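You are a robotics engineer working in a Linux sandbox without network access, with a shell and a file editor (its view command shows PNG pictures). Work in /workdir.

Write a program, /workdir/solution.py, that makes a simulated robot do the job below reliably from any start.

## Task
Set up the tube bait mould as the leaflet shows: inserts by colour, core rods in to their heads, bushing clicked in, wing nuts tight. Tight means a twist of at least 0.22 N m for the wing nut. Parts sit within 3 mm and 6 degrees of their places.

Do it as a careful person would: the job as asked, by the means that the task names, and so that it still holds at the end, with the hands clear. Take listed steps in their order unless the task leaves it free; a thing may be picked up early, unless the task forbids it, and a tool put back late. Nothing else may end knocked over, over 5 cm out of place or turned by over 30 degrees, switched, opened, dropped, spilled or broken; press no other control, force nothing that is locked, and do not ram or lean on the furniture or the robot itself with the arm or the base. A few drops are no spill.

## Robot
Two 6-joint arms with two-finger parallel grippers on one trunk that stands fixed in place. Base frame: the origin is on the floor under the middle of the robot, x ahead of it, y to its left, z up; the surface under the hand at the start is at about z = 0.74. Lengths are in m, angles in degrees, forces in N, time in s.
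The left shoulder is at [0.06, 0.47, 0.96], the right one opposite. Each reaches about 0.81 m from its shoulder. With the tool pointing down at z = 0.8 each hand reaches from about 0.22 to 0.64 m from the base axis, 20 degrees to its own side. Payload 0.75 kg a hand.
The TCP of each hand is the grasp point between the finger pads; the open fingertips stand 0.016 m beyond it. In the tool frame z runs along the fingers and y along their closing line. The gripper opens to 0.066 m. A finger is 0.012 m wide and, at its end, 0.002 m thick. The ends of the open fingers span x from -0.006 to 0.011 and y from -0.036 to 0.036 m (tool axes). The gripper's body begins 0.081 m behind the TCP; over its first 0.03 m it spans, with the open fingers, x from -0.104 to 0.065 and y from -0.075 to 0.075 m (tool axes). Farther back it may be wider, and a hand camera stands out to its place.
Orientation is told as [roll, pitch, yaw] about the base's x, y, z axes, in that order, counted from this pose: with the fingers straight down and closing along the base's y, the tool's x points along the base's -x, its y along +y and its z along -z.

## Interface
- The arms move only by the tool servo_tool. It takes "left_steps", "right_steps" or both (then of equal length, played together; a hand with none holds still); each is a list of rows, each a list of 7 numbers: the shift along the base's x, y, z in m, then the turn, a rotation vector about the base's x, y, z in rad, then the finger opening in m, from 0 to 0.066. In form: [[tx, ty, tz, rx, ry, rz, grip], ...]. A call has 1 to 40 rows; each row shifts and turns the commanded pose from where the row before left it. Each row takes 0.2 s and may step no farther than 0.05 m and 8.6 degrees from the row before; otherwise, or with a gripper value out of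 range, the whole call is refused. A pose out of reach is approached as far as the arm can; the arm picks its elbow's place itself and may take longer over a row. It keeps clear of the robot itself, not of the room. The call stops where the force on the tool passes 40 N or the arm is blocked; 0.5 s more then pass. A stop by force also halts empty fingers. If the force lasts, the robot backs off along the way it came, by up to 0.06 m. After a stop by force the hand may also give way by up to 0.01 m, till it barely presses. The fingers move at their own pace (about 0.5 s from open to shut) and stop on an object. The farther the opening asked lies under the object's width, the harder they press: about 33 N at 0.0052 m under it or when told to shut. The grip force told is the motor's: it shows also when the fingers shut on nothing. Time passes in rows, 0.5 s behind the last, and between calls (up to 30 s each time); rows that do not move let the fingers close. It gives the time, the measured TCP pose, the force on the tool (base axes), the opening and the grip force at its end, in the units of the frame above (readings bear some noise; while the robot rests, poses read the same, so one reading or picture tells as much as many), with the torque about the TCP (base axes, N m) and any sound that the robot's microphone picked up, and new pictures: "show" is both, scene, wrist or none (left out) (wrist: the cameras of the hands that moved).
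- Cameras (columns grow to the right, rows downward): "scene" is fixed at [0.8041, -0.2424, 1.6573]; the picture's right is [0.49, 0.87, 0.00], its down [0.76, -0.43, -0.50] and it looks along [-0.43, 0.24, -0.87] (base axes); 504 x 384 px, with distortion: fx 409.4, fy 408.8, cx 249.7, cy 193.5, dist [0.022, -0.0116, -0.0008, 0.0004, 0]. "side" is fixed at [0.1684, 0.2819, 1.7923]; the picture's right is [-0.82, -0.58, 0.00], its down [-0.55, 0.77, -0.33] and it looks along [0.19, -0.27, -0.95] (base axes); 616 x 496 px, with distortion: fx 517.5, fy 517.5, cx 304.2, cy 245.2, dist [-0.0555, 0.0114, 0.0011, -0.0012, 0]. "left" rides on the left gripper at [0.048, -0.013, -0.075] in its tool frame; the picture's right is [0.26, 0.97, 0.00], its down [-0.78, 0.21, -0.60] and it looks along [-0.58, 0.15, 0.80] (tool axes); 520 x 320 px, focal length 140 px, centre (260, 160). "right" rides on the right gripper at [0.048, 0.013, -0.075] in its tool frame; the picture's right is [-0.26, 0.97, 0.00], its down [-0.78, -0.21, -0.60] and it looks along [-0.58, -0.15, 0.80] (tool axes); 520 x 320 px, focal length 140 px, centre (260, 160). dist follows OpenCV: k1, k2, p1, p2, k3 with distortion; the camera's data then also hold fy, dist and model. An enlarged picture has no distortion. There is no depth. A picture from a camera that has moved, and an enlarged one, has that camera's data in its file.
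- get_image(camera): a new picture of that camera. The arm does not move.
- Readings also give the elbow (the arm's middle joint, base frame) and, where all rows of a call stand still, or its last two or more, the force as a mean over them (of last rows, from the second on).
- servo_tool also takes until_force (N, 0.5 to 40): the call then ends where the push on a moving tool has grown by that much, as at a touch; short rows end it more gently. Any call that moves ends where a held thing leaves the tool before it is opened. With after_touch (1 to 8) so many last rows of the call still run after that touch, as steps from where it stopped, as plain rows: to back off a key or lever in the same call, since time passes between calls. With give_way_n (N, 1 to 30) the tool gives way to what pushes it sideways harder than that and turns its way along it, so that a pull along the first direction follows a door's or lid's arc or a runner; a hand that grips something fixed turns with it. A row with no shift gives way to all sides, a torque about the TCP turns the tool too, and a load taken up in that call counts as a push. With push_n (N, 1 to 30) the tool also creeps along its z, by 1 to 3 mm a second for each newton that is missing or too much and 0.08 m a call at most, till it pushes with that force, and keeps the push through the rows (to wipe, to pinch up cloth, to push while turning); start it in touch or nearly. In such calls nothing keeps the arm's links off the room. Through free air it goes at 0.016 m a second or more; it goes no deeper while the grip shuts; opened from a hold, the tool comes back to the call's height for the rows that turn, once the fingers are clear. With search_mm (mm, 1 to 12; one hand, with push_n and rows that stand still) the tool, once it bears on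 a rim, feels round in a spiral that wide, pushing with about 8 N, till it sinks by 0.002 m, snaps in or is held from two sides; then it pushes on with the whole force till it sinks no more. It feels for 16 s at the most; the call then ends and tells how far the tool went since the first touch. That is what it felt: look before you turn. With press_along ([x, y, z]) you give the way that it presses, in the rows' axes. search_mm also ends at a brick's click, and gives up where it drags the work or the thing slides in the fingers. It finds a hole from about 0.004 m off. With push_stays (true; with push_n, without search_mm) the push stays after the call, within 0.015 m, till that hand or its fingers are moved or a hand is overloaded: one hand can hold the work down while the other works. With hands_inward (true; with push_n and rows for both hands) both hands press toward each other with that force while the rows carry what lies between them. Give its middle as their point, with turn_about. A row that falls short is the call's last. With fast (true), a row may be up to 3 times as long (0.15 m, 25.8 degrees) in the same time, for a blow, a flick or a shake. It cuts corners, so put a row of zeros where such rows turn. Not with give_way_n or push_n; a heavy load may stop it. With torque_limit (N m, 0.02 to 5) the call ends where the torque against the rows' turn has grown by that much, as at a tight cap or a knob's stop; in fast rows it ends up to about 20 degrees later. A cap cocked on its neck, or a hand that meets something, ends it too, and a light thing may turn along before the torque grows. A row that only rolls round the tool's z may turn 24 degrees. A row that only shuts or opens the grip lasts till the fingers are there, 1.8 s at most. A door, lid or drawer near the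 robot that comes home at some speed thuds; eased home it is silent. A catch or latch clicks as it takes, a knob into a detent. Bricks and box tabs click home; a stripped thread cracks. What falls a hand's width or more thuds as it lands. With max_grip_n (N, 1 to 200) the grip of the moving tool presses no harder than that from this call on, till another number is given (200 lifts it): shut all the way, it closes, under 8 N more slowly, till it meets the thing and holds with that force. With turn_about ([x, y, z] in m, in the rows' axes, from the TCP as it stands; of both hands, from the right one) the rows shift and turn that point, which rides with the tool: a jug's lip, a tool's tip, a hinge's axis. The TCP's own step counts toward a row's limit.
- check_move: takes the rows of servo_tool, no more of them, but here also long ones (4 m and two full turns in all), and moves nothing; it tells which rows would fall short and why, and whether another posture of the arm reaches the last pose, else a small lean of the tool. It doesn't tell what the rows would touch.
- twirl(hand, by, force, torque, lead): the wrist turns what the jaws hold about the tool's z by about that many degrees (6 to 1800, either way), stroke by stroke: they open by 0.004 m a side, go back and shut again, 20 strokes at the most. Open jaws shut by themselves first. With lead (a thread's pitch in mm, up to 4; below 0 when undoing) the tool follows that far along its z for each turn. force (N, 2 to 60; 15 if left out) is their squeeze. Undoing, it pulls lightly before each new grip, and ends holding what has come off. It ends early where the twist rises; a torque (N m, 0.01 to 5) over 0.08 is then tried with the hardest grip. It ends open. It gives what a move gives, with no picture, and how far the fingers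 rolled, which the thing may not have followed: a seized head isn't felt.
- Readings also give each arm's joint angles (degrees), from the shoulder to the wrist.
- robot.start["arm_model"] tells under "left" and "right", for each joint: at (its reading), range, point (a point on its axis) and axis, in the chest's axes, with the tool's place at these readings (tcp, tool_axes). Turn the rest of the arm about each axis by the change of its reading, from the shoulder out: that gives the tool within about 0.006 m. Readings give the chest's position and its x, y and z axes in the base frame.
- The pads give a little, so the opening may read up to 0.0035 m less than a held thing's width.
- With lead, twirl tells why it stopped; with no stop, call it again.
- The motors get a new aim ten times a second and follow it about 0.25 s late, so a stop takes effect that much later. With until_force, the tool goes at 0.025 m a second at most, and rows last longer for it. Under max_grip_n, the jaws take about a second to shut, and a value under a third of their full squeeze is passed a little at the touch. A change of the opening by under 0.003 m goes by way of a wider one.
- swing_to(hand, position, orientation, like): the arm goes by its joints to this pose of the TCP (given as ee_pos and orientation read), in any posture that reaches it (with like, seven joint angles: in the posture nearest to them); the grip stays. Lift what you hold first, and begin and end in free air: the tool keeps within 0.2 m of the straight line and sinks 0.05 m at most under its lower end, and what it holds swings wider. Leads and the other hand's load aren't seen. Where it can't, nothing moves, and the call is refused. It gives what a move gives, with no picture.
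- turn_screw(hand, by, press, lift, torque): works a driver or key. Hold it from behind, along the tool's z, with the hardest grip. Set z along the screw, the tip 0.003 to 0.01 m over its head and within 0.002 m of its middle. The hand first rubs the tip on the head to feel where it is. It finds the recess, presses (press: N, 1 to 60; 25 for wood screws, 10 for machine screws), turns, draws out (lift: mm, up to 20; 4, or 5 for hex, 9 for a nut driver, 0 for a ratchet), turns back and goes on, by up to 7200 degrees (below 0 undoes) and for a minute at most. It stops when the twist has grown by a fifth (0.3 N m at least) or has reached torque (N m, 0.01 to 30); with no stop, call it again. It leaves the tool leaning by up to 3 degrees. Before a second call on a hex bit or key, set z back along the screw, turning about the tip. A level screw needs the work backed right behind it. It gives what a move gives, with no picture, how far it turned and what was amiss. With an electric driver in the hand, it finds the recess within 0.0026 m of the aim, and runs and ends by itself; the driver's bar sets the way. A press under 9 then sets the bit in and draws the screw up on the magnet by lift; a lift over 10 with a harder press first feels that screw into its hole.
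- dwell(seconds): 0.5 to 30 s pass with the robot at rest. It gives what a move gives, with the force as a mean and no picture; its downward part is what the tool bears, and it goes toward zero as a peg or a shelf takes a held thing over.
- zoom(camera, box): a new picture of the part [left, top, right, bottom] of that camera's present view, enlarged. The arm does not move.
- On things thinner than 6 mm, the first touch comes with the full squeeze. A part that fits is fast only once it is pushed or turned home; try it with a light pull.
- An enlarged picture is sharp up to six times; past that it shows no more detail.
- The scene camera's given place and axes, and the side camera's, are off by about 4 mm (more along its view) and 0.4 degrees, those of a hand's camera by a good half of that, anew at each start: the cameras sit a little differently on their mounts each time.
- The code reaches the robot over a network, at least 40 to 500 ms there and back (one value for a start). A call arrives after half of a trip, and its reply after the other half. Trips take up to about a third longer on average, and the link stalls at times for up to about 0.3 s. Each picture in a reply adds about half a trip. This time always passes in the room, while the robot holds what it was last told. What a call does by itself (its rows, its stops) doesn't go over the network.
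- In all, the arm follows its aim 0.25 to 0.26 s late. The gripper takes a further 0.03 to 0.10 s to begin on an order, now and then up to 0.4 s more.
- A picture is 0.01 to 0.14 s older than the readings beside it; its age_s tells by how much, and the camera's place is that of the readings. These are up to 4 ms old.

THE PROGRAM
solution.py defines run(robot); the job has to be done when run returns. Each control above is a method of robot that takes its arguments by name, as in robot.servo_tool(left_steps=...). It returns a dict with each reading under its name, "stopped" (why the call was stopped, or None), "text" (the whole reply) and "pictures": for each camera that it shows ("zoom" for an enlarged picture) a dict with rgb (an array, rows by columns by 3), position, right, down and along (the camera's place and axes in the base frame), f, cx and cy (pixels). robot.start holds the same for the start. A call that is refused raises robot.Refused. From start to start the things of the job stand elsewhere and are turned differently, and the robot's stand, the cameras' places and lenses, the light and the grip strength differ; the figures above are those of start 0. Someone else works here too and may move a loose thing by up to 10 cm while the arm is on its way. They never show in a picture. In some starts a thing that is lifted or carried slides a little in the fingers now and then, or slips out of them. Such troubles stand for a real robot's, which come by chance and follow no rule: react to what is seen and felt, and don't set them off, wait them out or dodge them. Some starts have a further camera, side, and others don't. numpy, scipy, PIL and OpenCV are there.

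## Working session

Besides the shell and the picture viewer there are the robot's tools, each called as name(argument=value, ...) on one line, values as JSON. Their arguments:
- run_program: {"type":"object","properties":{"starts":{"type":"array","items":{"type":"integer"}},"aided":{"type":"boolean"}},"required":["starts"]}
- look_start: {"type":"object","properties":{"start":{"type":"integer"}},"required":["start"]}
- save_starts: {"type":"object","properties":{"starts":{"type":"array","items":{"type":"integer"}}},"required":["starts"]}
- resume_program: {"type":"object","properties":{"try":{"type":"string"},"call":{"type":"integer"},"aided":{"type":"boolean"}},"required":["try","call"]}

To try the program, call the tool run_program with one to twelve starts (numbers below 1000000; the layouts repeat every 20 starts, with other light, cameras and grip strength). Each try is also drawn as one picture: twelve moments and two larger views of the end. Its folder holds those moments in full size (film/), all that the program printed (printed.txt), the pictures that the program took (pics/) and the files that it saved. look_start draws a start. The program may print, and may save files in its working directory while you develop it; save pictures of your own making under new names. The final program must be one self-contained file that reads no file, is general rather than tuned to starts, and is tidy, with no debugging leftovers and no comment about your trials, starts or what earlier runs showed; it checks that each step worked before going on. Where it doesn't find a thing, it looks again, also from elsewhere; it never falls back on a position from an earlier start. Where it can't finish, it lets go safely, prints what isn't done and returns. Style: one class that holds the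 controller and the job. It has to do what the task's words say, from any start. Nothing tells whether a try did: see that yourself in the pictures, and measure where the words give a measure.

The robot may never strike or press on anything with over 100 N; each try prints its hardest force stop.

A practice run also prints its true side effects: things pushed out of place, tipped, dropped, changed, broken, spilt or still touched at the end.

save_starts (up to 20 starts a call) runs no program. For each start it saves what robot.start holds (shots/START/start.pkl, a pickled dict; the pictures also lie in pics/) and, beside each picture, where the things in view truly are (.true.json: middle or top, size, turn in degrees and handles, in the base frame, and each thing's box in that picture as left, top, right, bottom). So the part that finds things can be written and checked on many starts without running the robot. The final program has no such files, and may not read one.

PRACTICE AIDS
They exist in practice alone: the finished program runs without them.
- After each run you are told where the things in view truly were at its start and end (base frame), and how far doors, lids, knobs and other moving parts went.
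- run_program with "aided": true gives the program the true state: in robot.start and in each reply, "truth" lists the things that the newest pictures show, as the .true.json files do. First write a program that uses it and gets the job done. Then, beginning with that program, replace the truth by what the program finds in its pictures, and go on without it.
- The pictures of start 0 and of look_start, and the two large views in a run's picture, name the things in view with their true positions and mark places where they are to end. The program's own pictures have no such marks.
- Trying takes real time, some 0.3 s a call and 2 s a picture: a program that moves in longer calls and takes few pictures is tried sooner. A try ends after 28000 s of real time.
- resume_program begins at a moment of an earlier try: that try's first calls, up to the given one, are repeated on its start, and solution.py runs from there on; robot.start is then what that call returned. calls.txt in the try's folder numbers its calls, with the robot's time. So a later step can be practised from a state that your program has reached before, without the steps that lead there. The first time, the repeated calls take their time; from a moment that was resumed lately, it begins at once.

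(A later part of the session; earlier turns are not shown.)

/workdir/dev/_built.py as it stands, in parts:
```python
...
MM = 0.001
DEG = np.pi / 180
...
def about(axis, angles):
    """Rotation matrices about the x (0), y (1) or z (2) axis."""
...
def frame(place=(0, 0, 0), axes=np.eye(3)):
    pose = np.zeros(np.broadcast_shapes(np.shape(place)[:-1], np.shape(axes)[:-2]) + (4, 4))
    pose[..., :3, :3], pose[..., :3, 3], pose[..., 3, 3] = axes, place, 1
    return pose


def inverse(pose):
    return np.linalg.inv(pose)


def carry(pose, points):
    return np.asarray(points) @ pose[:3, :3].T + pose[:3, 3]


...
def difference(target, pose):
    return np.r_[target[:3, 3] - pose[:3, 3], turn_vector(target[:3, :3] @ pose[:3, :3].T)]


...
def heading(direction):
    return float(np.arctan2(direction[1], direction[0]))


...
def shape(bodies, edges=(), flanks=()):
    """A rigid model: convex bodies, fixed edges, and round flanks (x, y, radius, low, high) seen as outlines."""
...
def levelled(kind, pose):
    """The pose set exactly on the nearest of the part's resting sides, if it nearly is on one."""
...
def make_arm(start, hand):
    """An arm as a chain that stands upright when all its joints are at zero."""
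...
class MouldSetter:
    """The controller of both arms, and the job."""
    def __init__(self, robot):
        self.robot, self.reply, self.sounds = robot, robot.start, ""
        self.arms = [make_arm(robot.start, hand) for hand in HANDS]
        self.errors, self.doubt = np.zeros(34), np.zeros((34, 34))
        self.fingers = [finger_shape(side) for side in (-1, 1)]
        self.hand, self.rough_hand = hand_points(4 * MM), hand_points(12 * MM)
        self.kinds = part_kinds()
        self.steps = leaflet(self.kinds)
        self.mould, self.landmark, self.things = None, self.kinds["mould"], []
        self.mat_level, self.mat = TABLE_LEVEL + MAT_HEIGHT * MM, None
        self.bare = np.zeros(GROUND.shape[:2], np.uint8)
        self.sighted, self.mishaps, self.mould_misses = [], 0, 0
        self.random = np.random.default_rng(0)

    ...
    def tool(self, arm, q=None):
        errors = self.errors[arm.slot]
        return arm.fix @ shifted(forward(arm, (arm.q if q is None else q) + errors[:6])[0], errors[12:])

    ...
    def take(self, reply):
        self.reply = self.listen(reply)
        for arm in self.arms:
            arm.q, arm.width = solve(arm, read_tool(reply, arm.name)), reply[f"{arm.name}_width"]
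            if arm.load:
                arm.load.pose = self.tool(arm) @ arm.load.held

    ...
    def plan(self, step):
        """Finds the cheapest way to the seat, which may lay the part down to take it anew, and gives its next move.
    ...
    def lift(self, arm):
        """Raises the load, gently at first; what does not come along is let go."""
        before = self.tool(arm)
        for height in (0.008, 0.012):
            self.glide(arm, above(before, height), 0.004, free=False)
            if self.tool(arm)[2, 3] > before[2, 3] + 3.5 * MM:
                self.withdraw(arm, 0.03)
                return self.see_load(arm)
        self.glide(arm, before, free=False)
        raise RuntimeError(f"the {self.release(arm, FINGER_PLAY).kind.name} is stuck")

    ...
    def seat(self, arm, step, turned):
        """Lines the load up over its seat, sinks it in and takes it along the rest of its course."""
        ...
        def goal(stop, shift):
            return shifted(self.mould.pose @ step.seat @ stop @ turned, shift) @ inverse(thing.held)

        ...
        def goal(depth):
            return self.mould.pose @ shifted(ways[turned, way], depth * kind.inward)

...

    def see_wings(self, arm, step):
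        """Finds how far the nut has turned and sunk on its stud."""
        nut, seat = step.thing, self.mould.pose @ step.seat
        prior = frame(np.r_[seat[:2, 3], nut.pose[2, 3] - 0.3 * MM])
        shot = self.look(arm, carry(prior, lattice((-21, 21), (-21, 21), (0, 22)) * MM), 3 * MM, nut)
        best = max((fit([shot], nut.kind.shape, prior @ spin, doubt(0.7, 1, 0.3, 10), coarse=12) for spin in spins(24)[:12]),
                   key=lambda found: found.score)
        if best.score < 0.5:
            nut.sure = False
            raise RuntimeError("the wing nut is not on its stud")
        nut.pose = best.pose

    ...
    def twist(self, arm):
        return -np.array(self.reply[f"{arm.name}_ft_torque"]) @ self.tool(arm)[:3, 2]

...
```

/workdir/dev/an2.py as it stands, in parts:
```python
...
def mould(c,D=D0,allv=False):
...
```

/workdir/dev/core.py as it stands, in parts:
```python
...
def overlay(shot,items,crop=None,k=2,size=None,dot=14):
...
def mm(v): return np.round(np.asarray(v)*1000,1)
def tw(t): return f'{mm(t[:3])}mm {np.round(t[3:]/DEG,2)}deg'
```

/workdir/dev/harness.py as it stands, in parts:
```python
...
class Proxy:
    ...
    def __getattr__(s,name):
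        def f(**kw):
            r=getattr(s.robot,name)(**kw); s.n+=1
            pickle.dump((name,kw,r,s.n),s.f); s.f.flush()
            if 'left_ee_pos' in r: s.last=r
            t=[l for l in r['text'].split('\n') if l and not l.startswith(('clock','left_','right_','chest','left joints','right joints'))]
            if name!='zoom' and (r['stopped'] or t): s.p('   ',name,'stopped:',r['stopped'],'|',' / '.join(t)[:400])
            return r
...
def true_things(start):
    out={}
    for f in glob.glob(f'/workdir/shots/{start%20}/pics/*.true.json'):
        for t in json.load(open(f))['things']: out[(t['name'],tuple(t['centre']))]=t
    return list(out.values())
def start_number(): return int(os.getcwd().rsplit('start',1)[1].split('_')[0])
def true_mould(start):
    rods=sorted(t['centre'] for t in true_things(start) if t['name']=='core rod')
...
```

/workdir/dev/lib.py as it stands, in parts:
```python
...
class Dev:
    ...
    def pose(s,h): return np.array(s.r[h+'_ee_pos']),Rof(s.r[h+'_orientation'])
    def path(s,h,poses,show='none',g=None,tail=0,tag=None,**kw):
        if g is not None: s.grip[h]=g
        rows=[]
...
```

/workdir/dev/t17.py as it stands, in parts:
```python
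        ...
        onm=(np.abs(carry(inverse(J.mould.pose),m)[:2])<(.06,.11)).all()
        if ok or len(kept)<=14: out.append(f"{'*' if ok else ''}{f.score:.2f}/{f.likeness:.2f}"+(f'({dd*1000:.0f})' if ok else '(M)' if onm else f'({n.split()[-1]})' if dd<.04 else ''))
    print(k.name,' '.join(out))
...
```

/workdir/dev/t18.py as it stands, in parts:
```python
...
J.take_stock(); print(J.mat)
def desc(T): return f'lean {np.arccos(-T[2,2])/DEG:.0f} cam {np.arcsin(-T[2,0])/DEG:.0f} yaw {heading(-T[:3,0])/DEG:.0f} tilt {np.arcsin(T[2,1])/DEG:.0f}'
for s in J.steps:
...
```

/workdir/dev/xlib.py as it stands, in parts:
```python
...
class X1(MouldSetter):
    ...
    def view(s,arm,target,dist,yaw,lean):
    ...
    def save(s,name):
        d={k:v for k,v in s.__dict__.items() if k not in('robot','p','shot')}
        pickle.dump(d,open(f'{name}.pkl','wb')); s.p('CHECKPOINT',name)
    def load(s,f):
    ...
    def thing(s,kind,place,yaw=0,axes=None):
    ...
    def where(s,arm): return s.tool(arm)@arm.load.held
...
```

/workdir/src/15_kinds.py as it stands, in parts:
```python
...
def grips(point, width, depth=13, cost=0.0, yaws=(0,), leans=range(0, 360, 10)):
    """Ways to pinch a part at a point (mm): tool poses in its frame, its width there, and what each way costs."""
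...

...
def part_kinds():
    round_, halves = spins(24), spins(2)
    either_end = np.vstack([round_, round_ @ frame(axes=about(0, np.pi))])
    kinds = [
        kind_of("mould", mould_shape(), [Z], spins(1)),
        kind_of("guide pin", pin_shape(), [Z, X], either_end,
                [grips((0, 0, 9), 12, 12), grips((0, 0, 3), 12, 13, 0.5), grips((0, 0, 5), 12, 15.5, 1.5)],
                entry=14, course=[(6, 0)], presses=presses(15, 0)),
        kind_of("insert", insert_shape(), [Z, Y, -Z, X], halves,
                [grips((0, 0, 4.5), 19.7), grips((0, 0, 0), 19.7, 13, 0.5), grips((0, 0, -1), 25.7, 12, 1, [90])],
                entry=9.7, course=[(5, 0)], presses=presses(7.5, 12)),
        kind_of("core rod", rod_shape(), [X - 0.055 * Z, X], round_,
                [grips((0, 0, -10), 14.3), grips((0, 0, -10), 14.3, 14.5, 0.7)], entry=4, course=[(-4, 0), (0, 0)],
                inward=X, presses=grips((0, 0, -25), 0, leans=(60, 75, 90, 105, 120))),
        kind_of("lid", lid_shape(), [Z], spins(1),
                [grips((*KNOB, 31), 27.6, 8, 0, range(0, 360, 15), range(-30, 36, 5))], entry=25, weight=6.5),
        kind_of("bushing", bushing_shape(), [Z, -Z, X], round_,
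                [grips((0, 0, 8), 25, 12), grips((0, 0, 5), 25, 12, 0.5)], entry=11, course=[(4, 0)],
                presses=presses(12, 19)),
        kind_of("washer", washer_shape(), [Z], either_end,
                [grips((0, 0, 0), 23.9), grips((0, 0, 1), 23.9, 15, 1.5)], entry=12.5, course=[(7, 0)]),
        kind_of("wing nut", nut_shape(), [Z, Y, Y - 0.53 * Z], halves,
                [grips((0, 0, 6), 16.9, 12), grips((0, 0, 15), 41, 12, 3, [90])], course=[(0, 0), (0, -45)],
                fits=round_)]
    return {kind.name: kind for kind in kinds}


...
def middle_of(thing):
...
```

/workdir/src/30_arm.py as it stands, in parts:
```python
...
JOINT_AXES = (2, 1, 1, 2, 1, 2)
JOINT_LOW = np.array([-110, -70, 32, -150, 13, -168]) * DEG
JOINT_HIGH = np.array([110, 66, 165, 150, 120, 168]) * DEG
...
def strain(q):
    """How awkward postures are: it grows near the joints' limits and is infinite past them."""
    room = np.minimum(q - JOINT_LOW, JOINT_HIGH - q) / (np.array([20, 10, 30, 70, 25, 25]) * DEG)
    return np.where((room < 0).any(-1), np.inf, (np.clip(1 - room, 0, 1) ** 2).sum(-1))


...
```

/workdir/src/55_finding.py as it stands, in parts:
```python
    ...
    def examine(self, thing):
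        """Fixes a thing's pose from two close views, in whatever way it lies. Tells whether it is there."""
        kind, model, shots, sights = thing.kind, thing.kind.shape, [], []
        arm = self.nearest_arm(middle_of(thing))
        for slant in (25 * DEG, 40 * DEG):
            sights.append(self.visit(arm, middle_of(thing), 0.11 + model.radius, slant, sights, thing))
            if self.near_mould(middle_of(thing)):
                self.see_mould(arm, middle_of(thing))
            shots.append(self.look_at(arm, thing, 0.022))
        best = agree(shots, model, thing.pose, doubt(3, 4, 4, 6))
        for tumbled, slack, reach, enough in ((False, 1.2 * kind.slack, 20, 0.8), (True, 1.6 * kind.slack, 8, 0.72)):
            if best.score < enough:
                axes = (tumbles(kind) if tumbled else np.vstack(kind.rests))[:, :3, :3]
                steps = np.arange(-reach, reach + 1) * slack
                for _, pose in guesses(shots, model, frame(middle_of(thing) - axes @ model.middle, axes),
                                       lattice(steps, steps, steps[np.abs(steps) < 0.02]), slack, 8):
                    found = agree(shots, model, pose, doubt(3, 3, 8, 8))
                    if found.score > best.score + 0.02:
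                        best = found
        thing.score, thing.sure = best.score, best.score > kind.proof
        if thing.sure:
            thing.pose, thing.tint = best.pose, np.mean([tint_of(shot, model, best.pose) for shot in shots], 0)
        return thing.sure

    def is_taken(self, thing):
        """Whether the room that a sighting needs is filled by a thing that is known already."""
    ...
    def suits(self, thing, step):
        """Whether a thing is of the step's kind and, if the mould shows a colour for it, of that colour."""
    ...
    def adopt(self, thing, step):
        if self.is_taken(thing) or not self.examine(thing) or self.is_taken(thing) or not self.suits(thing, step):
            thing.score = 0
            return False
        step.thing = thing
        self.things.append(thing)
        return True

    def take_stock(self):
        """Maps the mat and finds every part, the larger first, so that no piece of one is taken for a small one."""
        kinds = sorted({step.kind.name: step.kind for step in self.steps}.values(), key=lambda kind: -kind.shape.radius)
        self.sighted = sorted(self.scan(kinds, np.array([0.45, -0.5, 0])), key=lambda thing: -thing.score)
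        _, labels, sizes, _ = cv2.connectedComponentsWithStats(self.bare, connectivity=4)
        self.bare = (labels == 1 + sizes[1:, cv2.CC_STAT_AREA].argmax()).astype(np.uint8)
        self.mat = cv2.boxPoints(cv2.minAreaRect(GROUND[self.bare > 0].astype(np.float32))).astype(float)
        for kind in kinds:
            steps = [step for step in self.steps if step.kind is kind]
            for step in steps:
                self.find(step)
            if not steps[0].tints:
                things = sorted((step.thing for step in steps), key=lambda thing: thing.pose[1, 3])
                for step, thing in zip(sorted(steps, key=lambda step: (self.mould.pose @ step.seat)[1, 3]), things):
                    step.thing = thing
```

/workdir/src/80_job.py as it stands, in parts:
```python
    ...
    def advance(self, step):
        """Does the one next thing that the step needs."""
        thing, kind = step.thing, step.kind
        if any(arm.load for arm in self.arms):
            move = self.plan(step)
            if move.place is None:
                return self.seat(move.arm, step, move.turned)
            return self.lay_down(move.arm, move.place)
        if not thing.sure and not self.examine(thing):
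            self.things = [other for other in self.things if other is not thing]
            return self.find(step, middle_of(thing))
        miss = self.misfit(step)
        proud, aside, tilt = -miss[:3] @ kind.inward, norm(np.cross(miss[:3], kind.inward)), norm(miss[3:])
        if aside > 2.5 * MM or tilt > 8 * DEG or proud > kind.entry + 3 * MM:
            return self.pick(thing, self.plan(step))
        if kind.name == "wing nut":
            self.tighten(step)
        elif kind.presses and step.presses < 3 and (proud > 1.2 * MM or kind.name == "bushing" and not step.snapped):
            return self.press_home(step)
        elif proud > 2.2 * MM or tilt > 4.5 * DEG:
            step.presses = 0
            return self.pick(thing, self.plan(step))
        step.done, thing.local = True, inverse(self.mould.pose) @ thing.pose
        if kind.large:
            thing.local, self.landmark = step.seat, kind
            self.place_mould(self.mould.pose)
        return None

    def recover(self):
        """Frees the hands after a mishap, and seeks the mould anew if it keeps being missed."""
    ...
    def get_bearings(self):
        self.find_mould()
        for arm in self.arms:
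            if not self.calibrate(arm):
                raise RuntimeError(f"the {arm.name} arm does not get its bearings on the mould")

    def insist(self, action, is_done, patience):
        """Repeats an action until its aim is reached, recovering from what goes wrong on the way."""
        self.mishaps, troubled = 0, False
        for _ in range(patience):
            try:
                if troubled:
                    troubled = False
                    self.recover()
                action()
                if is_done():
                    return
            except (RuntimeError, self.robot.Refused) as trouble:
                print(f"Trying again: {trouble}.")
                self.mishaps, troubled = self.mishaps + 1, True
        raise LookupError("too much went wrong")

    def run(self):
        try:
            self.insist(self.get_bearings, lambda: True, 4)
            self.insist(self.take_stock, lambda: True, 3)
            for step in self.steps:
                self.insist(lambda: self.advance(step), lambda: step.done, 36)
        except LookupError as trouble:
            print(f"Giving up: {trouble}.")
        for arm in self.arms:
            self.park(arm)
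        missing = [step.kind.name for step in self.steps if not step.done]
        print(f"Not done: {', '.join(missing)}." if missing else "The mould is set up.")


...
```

```bash
cd /workdir/dev; python - <<'E'
from harness import *
print(true_things(4)[0])
S=pickle.load(open('/workdir/shots/4/start.pkl','rb')); print(S['arm_model']['left']['range']); a=make_arm(S,'left'); print(a.links, np.arctan2(a.links[1,0],a.links[1,2])/DEG)
for st in range(20):
    T=true_things(st); M=true_mould(st)
    print(st,mm(M[:2,3]),[(mm(t['centre']).astype(int).tolist(),t['tilt'],t['yaw']) for t in T if 'pin' in t['name'] or 'bush' in t['name'] or t['tilt']>3 and 'rod' not in t['name']])
E
```

```text
{'name': 'guide pin', 'centre': [0.6, 0.143, 0.766], 'size': [0.012, 0.012, 0.03], 'yaw': 63.0, 'tilt': 0, 'foot_top_z': [0.751, 0.781], 'box': [216, 151, 221, 160]}
[[-175.0, 175.0], [-104.0, 70.0], [0.0, 0.0], [2.0, 178.0], [-175.0, 175.0], [-105.0, 126.0], [-175.0, 175.0]]
[[ 0.      0.      0.    ]
 [ 0.0596 -0.      0.3   ]
 [ 0.      0.      0.3   ]
 [ 0.      0.      0.    ]
 [ 0.      0.      0.    ]
 [ 0.      0.      0.1997]] 11.229371362996853
0 [485.  50.] [([303, -42, 766], 0, -22.0), ([489, -92, 766], 0, -31.0), ([385, -63, 762], 0, 37.0)]
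1 [435.   0.] [([537, -5, 766], 0, -32.0), ([312, 342, 766], 0, -63.0), ([425, -132, 762], 0, -101.0)]
2 [535.   0.] [([440, 51, 766], 0, -26.0), ([497, 305, 766], 0, -145.0), ([405, -157, 762], 0, -79.0)]
3 [485. 100.] [([368, 523, 755], 0, -129.0), ([310, 86, 766], 0, -109.0), ([394, 9, 762], 0, -77.0)]
4 [485.  50.] [([600, 143, 766], 0, 63.0), ([640, 296, 746], 90, 91.0), ([378, -36, 762], 0, -87.0)]
5 [485.  50.] [([360, 153, 766], 0, -137.0), ([316, 206, 766], 0, 29.0), ([368, 5, 762], 0, 163.0)]
6 [535.   0.] [([348, 151, 766], 0, 38.0), ([654, -34, 766], 0, 123.0), ([445, -424, 750], 90, 77.0), ([503, -161, 762], 0, -71.0)]
7 [435.  50.] [([329, 74, 766], 0, 138.0), ([260, 347, 766], 0, 23.0), ([392, -97, 762], 0, -176.0)]
8 [435.   0.] [([528, 64, 766], 0, 111.0), ([442, 394, 766], 0, 61.0), ([282, -165, 762], 0, -36.0)]
9 [535.  50.] [([494, 260, 766], 0, -101.0), ([378, 124, 766], 0, -79.0), ([415, -82, 762], 0, 83.0)]
10 [435.   0.] [([301, -7, 766], 0, 33.0), ([525, -117, 766], 0, -19.0), ([336, -122, 762], 0, -172.0)]
11 [535.   0.] [([485, 365, 766], 0, -139.0), ([509, -134, 766], 0, -24.0), ([355, -115, 762], 0, 85.0)]
12 [485.  50.] [([340, 207, 766], 0, 139.0), ([576, 21, 766], 0, -74.0), ([336, -23, 762], 0, -27.0)]
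13 [435.   0.] [([433, 139, 766], 0, -44.0), ([545, -92, 766], 0, 65.0), ([394, -136, 762], 0, 156.0)]
14 [535.   0.] [([401, -89, 766], 0, -102.0), ([363, -68, 766], 0, 38.0), ([352, -114, 762], 0, 66.0)]
15 [435.   0.] [([513, -9, 766], 0, -31.0), ([288, 197, 766], 0, 121.0), ([356, -415, 752], 37, -111.0), ([399, -134, 762], 0, 115.0)]
16 [435.   0.] [([590, 235, 755], 0, -46.0), ([416, 132, 766], 0, -128.0), ([274, -84, 762], 0, 3.0)]
17 [435.   0.] [([549, -43, 766], 0, -130.0), ([543, -115, 766], 0, 62.0), ([368, -410, 754], 51, 15.0), ([437, -137, 762], 0, 55.0)]
18 [435.  50.] [([398, 344, 766], 0, -94.0), ([264, 131, 766], 0, 141.0), ([299, -44, 762], 0, -139.0)]
19 [435.   0.] [([561, 302, 766], 0, 92.0), ([541, -53, 766], 0, 75.0), ([294, -128, 762], 0, 128.0)]
```

```bash
cd /workdir/dev; cat > t19.py <<'E'
from harness import *
def world(st):
    J=MouldSetter(Record(start=pickle.load(open(f'/workdir/shots/{st}/start.pkl','rb')))); K=J.kinds
    M=true_mould(st); m=M[:3,3]; J.mould=Record(kind=J.landmark,pose=M,local=frame()); J.things=[J.mould]
    J.mat=np.array([[-.195,-.4],[.145,-.4],[.145,.4],[-.195,.4]])+m[:2]
    J.bare=((GROUND>J.mat[0])&(GROUND<J.mat[2])).all(2).astype(np.uint8)
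    def clear(c,h): J.bare[(np.abs(GROUND-c[:2])<h).all(2)]=0
    clear(m,(.062,.11)); clear(m+[-.095,.14,0],(.04,.02)); clear(m+[.04,-.266,0],(.045,.1)); clear(m+[.05,.29,0],(.06,.11))
    L={}
    for t in true_things(st):
        n=t['name']; c=np.array(t['centre']); k=K[[x for x in K if x.split()[-1] in n and x!='mould'][0]]; A=about(2,(t['yaw']+90)*DEG)
        if k.name=='core rod': A=about(1,np.pi/2)
        elif t['tilt']>3: A=A@about(TILT.get(st,0),t['tilt']*DEG*SG.get(st,1))
        x=Record(kind=k,pose=frame(c-A@k.shape.middle,A),local=None,sure=True,name=n); J.things.append(x); L.setdefault(k.name,[]).append(x)
        if not k.large and k.name!='core rod': clear(c,.016)
    for o in([-.075,.335,-.019],[.085,.14,-.019]):
        x=Record(kind=K['wing nut'],pose=frame(m+o),local=None,sure=True); J.things.append(x); L.setdefault('wing nut',[]).append(x); clear(m+o,.02)
    for n,v in L.items():
        S=[s for s in J.steps if s.kind.name==n]
        if n=='insert': v=[[x for x in v if c in x.name][0] for c in('red','gold','green','blue','purple')]
        else: v.sort(key=lambda x:x.pose[1,3]); S.sort(key=lambda s:s.seat[1,3])
        for s,x in zip(S,v): s.thing=x
    return J
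TILT={4:1}; SG={}
def desc(T): return f'{np.arcsin(-T[2,0])/DEG:.0f}'+(f'/t{np.arcsin(T[2,1])/DEG:.0f}' if abs(T[2,1])>.05 else '')
if __name__=='__main__':
  for st in map(int,sys.argv[1:]):
    J=world(st); out=[]; n=0
    for s in J.steps:
        t=s.thing; o=s.kind.name.split()[-1]+':'
        try:
          for i in range(5):
            m=J.plan(s); t.pose=levelled(t.kind,t.pose); T=t.pose@m.hold; o+=m.arm.name[0].upper()+desc(T)
            t.held=inverse(m.hold); t.width=m.width; t.tries=0; m.arm.load=t; n+=1
            m=J.plan(s); m.arm.load=None
            if m.place is None:
                t.pose=J.mould.pose@s.seat@m.turned; t.local=s.seat; o+='>'+desc(t.pose@inverse(t.held)); break
            t.pose=m.place; o+='_'+desc(t.pose@inverse(t.held))+','
        except RuntimeError as e:
            o+='!!!'+str(e)
            for a in J.arms: a.load=None
        out.append(o)
    print(st,n,' '.join(out),flush=True)
E
(python t19.py 0 1 2 3 4 5 6 7 8 9 > /tmp/a4 2>&1 &  python t19.py 10 11 12 13 14 15 16 17 18 19 > /tmp/a6 2>&1; wait); cat /tmp/a4 /tmp/a6
```

```text
Still running in the background as job /tmp/bash_jobs.1000/6aebd390cec0 (pid 5244).
```

```bash
cat /tmp/a4 /tmp/a6 | sed 's/insert://g; s/rod://g; s/washer://g; s/bushing:/B:/'
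```

```text
0 23 pin:R10>10 pin:L-10>-10 R-0_-0,L-0>-0 R-0_-0,L-0>-0 R-0_-0,L-10>-10 R-30>-30 R-20>-20 R-0_-3,L7>10 R-0_-3,L7>10 R-30>-30 R-20>-20 R10>10 lid:L10>10 B:L20>20 L-30>-30 L-0>-0 nut:L-30>-30 nut:L-0>-0
1 18 pin:R30>30 pin:L-10>-10 R-30>-30 R-20>-20 R-10>-10 R-10>-10 R-0>-0 R20>20 R20>20 R10>10 R10>10 R10>10 lid:L15>15 B:R-20>-20 L30>30 L-0>-0 nut:L-30>-30 nut:L-0>-0
2 24 pin:R20>20 pin:L20>20 R-0_-0,L-20>-20 R-0_-0,L-20>-20 R-30>-30 R-20>-20 R-20>-20 R-0_-3,L17>20 R-0_-3,L17>20 R20>20 R20>20 R20>20 lid:L30>30 B:R-50>-50 L-0_-0,R-10>-10 L20>20 nut:L-20_-20,R-10>-10 nut:L-20>-20
3 26 pin:L10>10 pin:L-0>-0 R-0_-0,L-0>-0 R-0_-0,L-0>-0 R-0_-0,L-0>-0 R-0_-0,L-10>-10 L30>30 R-10_-7,L7>10 R-0_3,L7>10 R-0_-3,L7>10 R-0_-3,L7>10 R-30>-30 lid:L5>5 B:L10>10 L20>20 L-0>-0 nut:L-20>-20 nut:L-0>-0
4 23 pin:L20>20 pin:L-20_-20,L-40>50 R-0_-0,L-0>-0 R-0_-0,L-0>-0 L30>30 R-30>-30 R-20>-20 R10_7,L7>10 R10_7,L7>10 R-30>-30 R-20>-20 R10>10 lid:L10>10 B:L-20>-20 L-30>-30 L-0>-0 nut:L-30>-30 nut:L-0>-0
5 23 pin:L20>20 pin:L10>10 R-0_-0,L10>10 R-0_-0,L10>10 R-0_-0,L10>10 R-30>-30 R-20>-20 R-0_-3,L7>10 R-0_-3,L7>10 R-30>-30 R-20>-20 R10>10 lid:L10>10 B:L-20>-20 L-30>-30 L-0>-0 nut:L-30>-30 nut:L-0>-0
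6 24 pin:R50>50 pin:L20>20 R-0_-0,L-20>-20 R50_-40,L-20>-20 R-30>-30 R-20>-20 R-20>-20 R-0_-3,L17>20 R-0_-3,L17>20 R20>20 R20>20 R20>20 lid:L30>30 B:R50>50 L-0_-0,R-10>-10 L20>20 nut:L-20_-20,R-10>-10 nut:L-20>-20
7 21 pin:R10>10 pin:L-10>-10 R-0_-0,L-0>-0 R10_10,L-0>-0 R-30>-30 R-20>-20 R-10>-10 R-0_3,L17>20 R-10>-10/t-15 R20>20 R20>20 R10>10 lid:L5>5 B:L-30>-30 L20>20 L-0>-0 nut:L-20>-20 nut:L-0>-0
8 18 pin:L20>20 pin:L10>10 R-30>-30 R-20>-20 R-10>-10 R-10>-10 R-0>-0 R20>20 R20>20 R10>10 R10>10 R10>10 lid:L15>15 B:R-20>-20 L30>30 L-0>-0 nut:L-30>-30 nut:L-0>-0
9 26 pin:L30>30 pin:L20>20 R-10_-10,L-10>-10 R10_10,L-10>-10 R10_10,L-20>-20 R-10_-10,L-20>-20 R-0_-0,R-30>-30 R-10_-7,L17>20 R-10_-7,L17>20 R10_7,L17>20 R30>30 R20>20 lid:L20>20 B:L-30>-30 L-40>-40 L10>10 nut:L-40>-40 nut:L10>10
10 18 pin:R10>10 pin:L-10>-10 R-30>-30 R-20>-20 R-10>-10 R-10>-10 R-0>-0 R20>20 R20>20 R10>10 R10>10 R10>10 lid:L15>15 B:R-20>-20 L30>30 L-0>-0 nut:L-30>-30 nut:L-0>-0
11 23 pin:R10>10 pin:L20>20 R-0_-0,L-20>-20 R-0_-0,L-20>-20 R-30>-30 R-20>-20 R-20>-20 R10_7,L17>20 R30>30 R20>20 R20>20 R20>20 lid:L30>30 B:R-50>-50 L-0_-0,R-10>-10 L20>20 nut:L-20_-20,R-10>-10 nut:L-20>-20
12 23 pin:L30>30 pin:L10>10 R-10_-10,L-0>-0 R-10_-10,L-0>-0 R10_10,L-10>-10 R-30>-30 R-20>-20 R10_7,L7>10 R10_7,L7>10 R-30>-30 R-20>-20 R10>10 lid:L10>10 B:L-20>-20 L-30>-30 L-0>-0 nut:L-30>-30 nut:L-0>-0
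13 18 pin:R20>20 pin:L10>10 R-30>-30 R-20>-20 R-10>-10 R-10>-10 R-0>-0 R20>20 R20>20 R10>10 R10>10 R10>10 lid:L15>15 B:R-20>-20 L30>30 L-0>-0 nut:L-30>-30 nut:L-0>-0
14 23 pin:R10>10 pin:L20>20 R-10_-10,L-20>-20 R10_10,L-20>-20 R-30>-30 R-20>-20 R-20>-20 R-10_-7,L17>20 R30>30 R20>20 R20>20 R20>20 lid:L30>30 B:R-50>-50 L-0_-0,R-10>-10 L20>20 nut:L-20_-20,R-10>-10 nut:L-20>-20
15 19 pin:R20>20 pin:L10>10 R-30>-30 R-37_-0,L-10>-10 R-10>-10 R-10>-10 R-0>-0 R20>20 R20>20 R10>10 R10>10 R10>10 lid:L15>15 B:R-20>-20 L30>30 L-0>-0 nut:L-30>-30 nut:L-0>-0
16 18 pin:L-30>-30 pin:L-20>-20 R-30>-30 R-20>-20 R-10>-10 R-10>-10 R-0>-0 R20>20 R20>20 R10>10 R10>10 R10>10 lid:L15>15 B:R-20>-20 L30>30 L-0>-0 nut:L-30>-30 nut:L-0>-0
17 17 pin:R10>10 pin:R-40>-40 R-30>-30 !!!no way to take the insert R-10>-10 R-10>-10 R-0>-0 R20>20 R20>20 R10>10 R10>10 R10>10 lid:L15>15 B:R-20>-20 L30>30 L-0>-0 nut:L-30>-30 nut:L-0>-0
18 21 pin:L20>20 pin:L-0>-0 R-0_-0,L-0>-0 R-0_-0,L-0>-0 L-30>-30 R-20>-20 R-10>-10 R-0_-3,L7>10 R-10>-10/t-15 R20>20 R20>20 R10>10 lid:L5>5 B:L-10>-10 L20>20 L-0>-0 nut:L-20>-20 nut:L-0>-0
19 18 pin:R20>20 pin:L-10>-10 R-30>-30 R-20>-20 R-10>-10 R-10>-10 R-0>-0 R20>20 R20>20 R10>10 R10>10 R10>10 lid:L15>15 B:R-20>-20 L30>30 L-0>-0 nut:L-30>-30 nut:L-0>-0
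```

```bash
cd /workdir; python - <<'E'
s=open('/workdir/src/30_arm.py').read()
s=s.replace("[-110, -70, 32, -150, 13, -168]","[-110, -70, 23, -150, 13, -168]")
s=s.replace('''(np.array([20, 10, 30, 70, 25, 25]) * DEG)
    return np.where((room < 0).any(-1), np.inf, (np.clip(1 - room, 0, 1) ** 2).sum(-1))''','''(np.array([20, 10, 35, 70, 25, 25]) * DEG)
    return np.where((room < 0).any(-1), np.inf, np.clip(1 - room, 0, 1) ** 2 @ (1, 1, 2.5, 1, 1, 1))''')
open('/workdir/src/30_arm.py','w').write(s)
s=open('/workdir/src/15_kinds.py').read()
s=s.replace("[grips((0, 0, 9), 12, 12), grips(","[grips((0, 0, 9), 12, 12, leans=range(0, 360, 5)), grips(")
open('/workdir/src/15_kinds.py','w').write(s)
s=open('/workdir/src/55_finding.py').read()
s=s.replace('''        if self.is_taken(thing) or not self.examine(thing) or self.is_taken(thing) or not self.suits(thing, step):
            thing.score = 0
            return False
''','''        if self.is_taken(thing) or not self.examine(thing) or self.is_taken(thing) or not self.suits(thing, step):
            return False
''')
open('/workdir/src/55_finding.py','w').write(s)
E
cat > dev/exp.py <<'E'
"""Runs the program with logging, overlays and checkpoints."""
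from harness import *
import core
def instrument(J,R):
    p=R.p; truth={}; os.makedirs('o',exist_ok=True)
    def pic(tag,shots,model,pose):
        try: Image.fromarray(np.hstack([overlay(s,[(model,pose)],crop=200,dot=12) for s in shots])).save(f'o/{R.n:04d}_{tag}.jpg',quality=88)
        except Exception as e: p('pic failed',e)
    def wrap(name,after=None,before=None):
        f=getattr(J,name)
        def g(*a,**k):
            b=before(*a,**k) if before else None
            r=f(*a,**k)
            if after: after(r,b,*a,**k)
            return r
        setattr(J,name,g)
    shots=[]; last={}
    def looked(r,b,*a,**k): shots.append(r); del shots[:-4]; last['look']=r
    wrap('look',looked); mine=[]
    def looked_at(r,b,*a,**k): mine.append(r); del mine[:-2]
    wrap('look_at',looked_at)
    for nm in('match','agree','fit'):
        def mk(nm,f):
            def g(*a,**k):
                r=f(*a,**k); last[nm]=r; last.setdefault(nm+'s',[]).append(r); del last[nm+'s'][:-40]; return r
            return g
        setattr(core,nm,mk(nm,getattr(core,nm)))
    def short(k): return k.name.split()[-1]
    def desc(T): return f'cam {np.arcsin(-T[2,0])/DEG:.0f} yaw {heading(-T[:3,0])/DEG:.0f} tilt {np.arcsin(T[2,1])/DEG:.0f}'
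    def ex0(t): last['agrees']=[]; return t.pose.copy(),t.score
    def ex(r,b,t):
        A=last['agrees']; best=max(A,key=lambda f:f.score)
        p('examine',short(t.kind),r,f'{b[1]:.2f}>{A[0].score:.2f}>{t.score:.2f} n{len(A)}',mm(middle_of(t)),'moved',mm(middle_of(t)-carry(b[0],t.kind.shape.middle)),'z',t.pose[:3,2].round(2),'tint',np.round(t.tint,2))
        pic('ex_'+short(t.kind),mine,t.kind.shape,t.pose if r else best.pose)
    wrap('examine',ex,ex0)
    def sm(r,b,arm,c):
        f=last['match']
        if r is None or r.surprise>2.5*MM or f.score<.6: p('   mould',arm.name,None if r is None else mm(r.surprise),f'{f.score:.2f}',f.count,mm(J.mould.pose[:3,3]),round(heading(J.mould.pose[:3,0])/DEG,2))
        if r is None: Image.fromarray(overlay(last['look'],[(J.landmark.shape,J.mould.pose)],k=1,dot=8)).save(f'o/{R.n:04d}_mould.jpg')
    wrap('see_mould',sm)
    wrap('calibrate',lambda r,b,arm:p('calibrated',arm.name,r,(J.errors[arm.slot][:6]/DEG).round(1),mm(J.mould.pose[:3,3])))
    def sl0(arm): last['fits']=[]; return arm.load.held.copy()
    def sl(r,b,arm):
        p('   load',[round(f.score,2) for f in last['fits']],tw(difference(arm.load.held,b)),'w',mm(arm.width)); pic('load_'+short(arm.load.kind),mine[-1:],arm.load.kind.shape,arm.load.pose)
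    wrap('see_load',sl,sl0)
    def pk0(t,m): p('PICK',short(t.kind),m.arm.name,mm(middle_of(t)),desc(t.pose@m.hold))
    wrap('pick',None,pk0)
    def st(r,b,arm,pose,tol,tries=3):
        if last.get('match') is not last.get('shown') and not arm.load and last['match'].count<400: last['shown']=f=last['match']; p('   match',f'{f.score:.2f}',tw(f.twist))
        if r>tol*1.5: p('   settle left',mm(difference(pose,J.tool(arm))[:3]),'calls',R.n-b)
    wrap('settle',st,lambda *a:R.n)
    wrap('lay_down',None,lambda arm,place:p('LAY',arm.name,mm(place[:3,3]),desc(place@inverse(arm.load.held))))
    wrap('seat',None,lambda arm,s,t:p('SEAT',arm.name,desc(J.mould.pose@s.seat@t@inverse(arm.load.held))))
    sink=J.sink
    def sink2(arm,goal):
        f=J.follow; o=[mm(J.tool(arm)[:3,3]-goal[:3,3]).tolist()]
        def f2(a,poses,free=True): f(a,poses,free); o.append((len(poses),*mm(J.tool(arm)[:3,3]-goal[:3,3]).tolist()))
        J.follow=f2
        try: sink(arm,goal)
        finally: J.follow=f; p('   sink',*o)
    J.sink=sink2
    wrap('press_home',lambda r,b,s:p('   pressed',s.snapped),lambda s:p('PRESS',short(s.kind)))
    wrap('misfit',lambda r,b,s:p('   misfit',tw(r)))
    def sw(r,b,arm,s): p('   wings',round(heading(s.thing.pose[:3,0])/DEG%180),mm(carry(inverse(J.mould.pose),s.thing.pose[:3,3])),round(max(f.score for f in last['fits'][-12:]),2)); pic('wings',shots[-1:],s.kind.shape,s.thing.pose)
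    wrap('see_wings',sw)
    wrap('roll',lambda r,b,arm,start,angles,**k:p('   roll',round(angles[-1]/DEG),round(r[0]/DEG),'q6',round(arm.q[5]/DEG),'tq',round(J.twist(arm),2),(r[1] or'')[:40]) if angles[-1]>0 else None)
    wrap('find',None,lambda s,near=None:p('find',short(s.kind),None if near is None else mm(near)))
    wrap('recover',None,lambda:p('RECOVER'))
    wrap('scan',None,lambda k,near,reach=1:p('scan',[short(x) for x in k],mm(near),reach))
    def save():
        for k in J.kinds.values(): k.shape.templates.clear()
        for a in J.arms: a.view.maps={}
        pickle.dump({k:v for k,v in vars(J).items() if k!='robot' and not callable(v)},open(f'ck_{R.n}.pkl','wb')); p('CHECKPOINT',R.last['clock'],'cpu',round(time.process_time()),time.strftime('%H:%M:%S'))
    wrap('take_stock',lambda r,b:(p('mat',mm(J.mat).tolist(),len(J.sighted)),setattr(J,'sighted',[]),save()))
    wrap('advance',lambda r,b,s:(p('DONE',J.steps.index(s) if 0 else [x is s for x in J.steps].index(True),short(s.kind)),save()) if s.done else None)
    core.print=lambda *a:(p('PRINT',*a),print(*a))
def restore(J,f):
    d=pickle.load(open(f,'rb')); K=J.kinds
    for k in('kinds','fingers','hand','rough_hand'): d.pop(k)
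    fresh=J.steps; vars(J).update(d); J.landmark=K[J.landmark.name]
    for t in J.things+J.steps: t.kind=K[t.kind.name]
    for s,n in zip(J.steps,fresh):
        for k,v in vars(n).items(): vars(s).setdefault(k,v)
    J.get_bearings_=J.get_bearings
def run(robot):
    cfg=json.load(open('/workdir/dev/cfg.json')); n0=0; ck=None
    if robot.start['clock']>0: ck=cfg[str(start_number())]; n0=int(ck.rsplit('_',1)[1][:-4])
    R=Proxy(robot,n0)
    if ck:
        R.start=pickle.load(open(os.path.dirname(ck)+'/start.pkl','rb'))
    pickle.dump(R.start,open('start.pkl','wb'))
    J=MouldSetter(R)
    if ck: restore(J,ck); J.take(robot.start)
    instrument(J,R)
    try: J.run()
    except BaseException: R.p(traceback.format_exc()); raise
    R.p('END',R.last['clock'],'cpu',round(time.process_time()),time.strftime('%H:%M:%S'))
E
echo '{}' > dev/cfg.json
python - <<'E'
s=open('/workdir/src/80_job.py').read()
s=s.replace('''            self.insist(self.get_bearings, lambda: True, 4)
            self.insist(self.take_stock, lambda: True, 3)
            for step in self.steps:
''','''            self.insist(self.get_bearings, lambda: all(arm.mat_tint is not None for arm in self.arms), 4)
            self.insist(self.take_stock, lambda: all(step.thing for step in self.steps), 3)
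            for step in self.steps:
''').replace('''            try:
                if troubled:
                    troubled = False
                    self.recover()
                action()
                if is_done():
                    return
''','''            try:
                if troubled:
                    troubled = False
                    self.recover()
                elif is_done():
                    return
                action()
''')
open('/workdir/src/80_job.py','w').write(s)
s=open('/workdir/dev/harness.py').read()
s=s.replace("pickle.dump((name,kw,r,s.n),s.f); s.f.flush()","pickle.dump((name,kw,{**r,'pictures':{c:{k:v for k,v in q.items() if k!='rgb'} for c,q in r.get('pictures',{}).items()}},s.n),s.f); s.f.flush()")
open('/workdir/dev/harness.py','w').write(s)
E
df -h /workdir | tail -1; free -m
```

```text
/dev/vda        252G  3.1G   79G   4% /
               total        used        free      shared  buff/cache   available
Mem:            3987         262        3820          13          55        3724
Swap:              0           0           0
```

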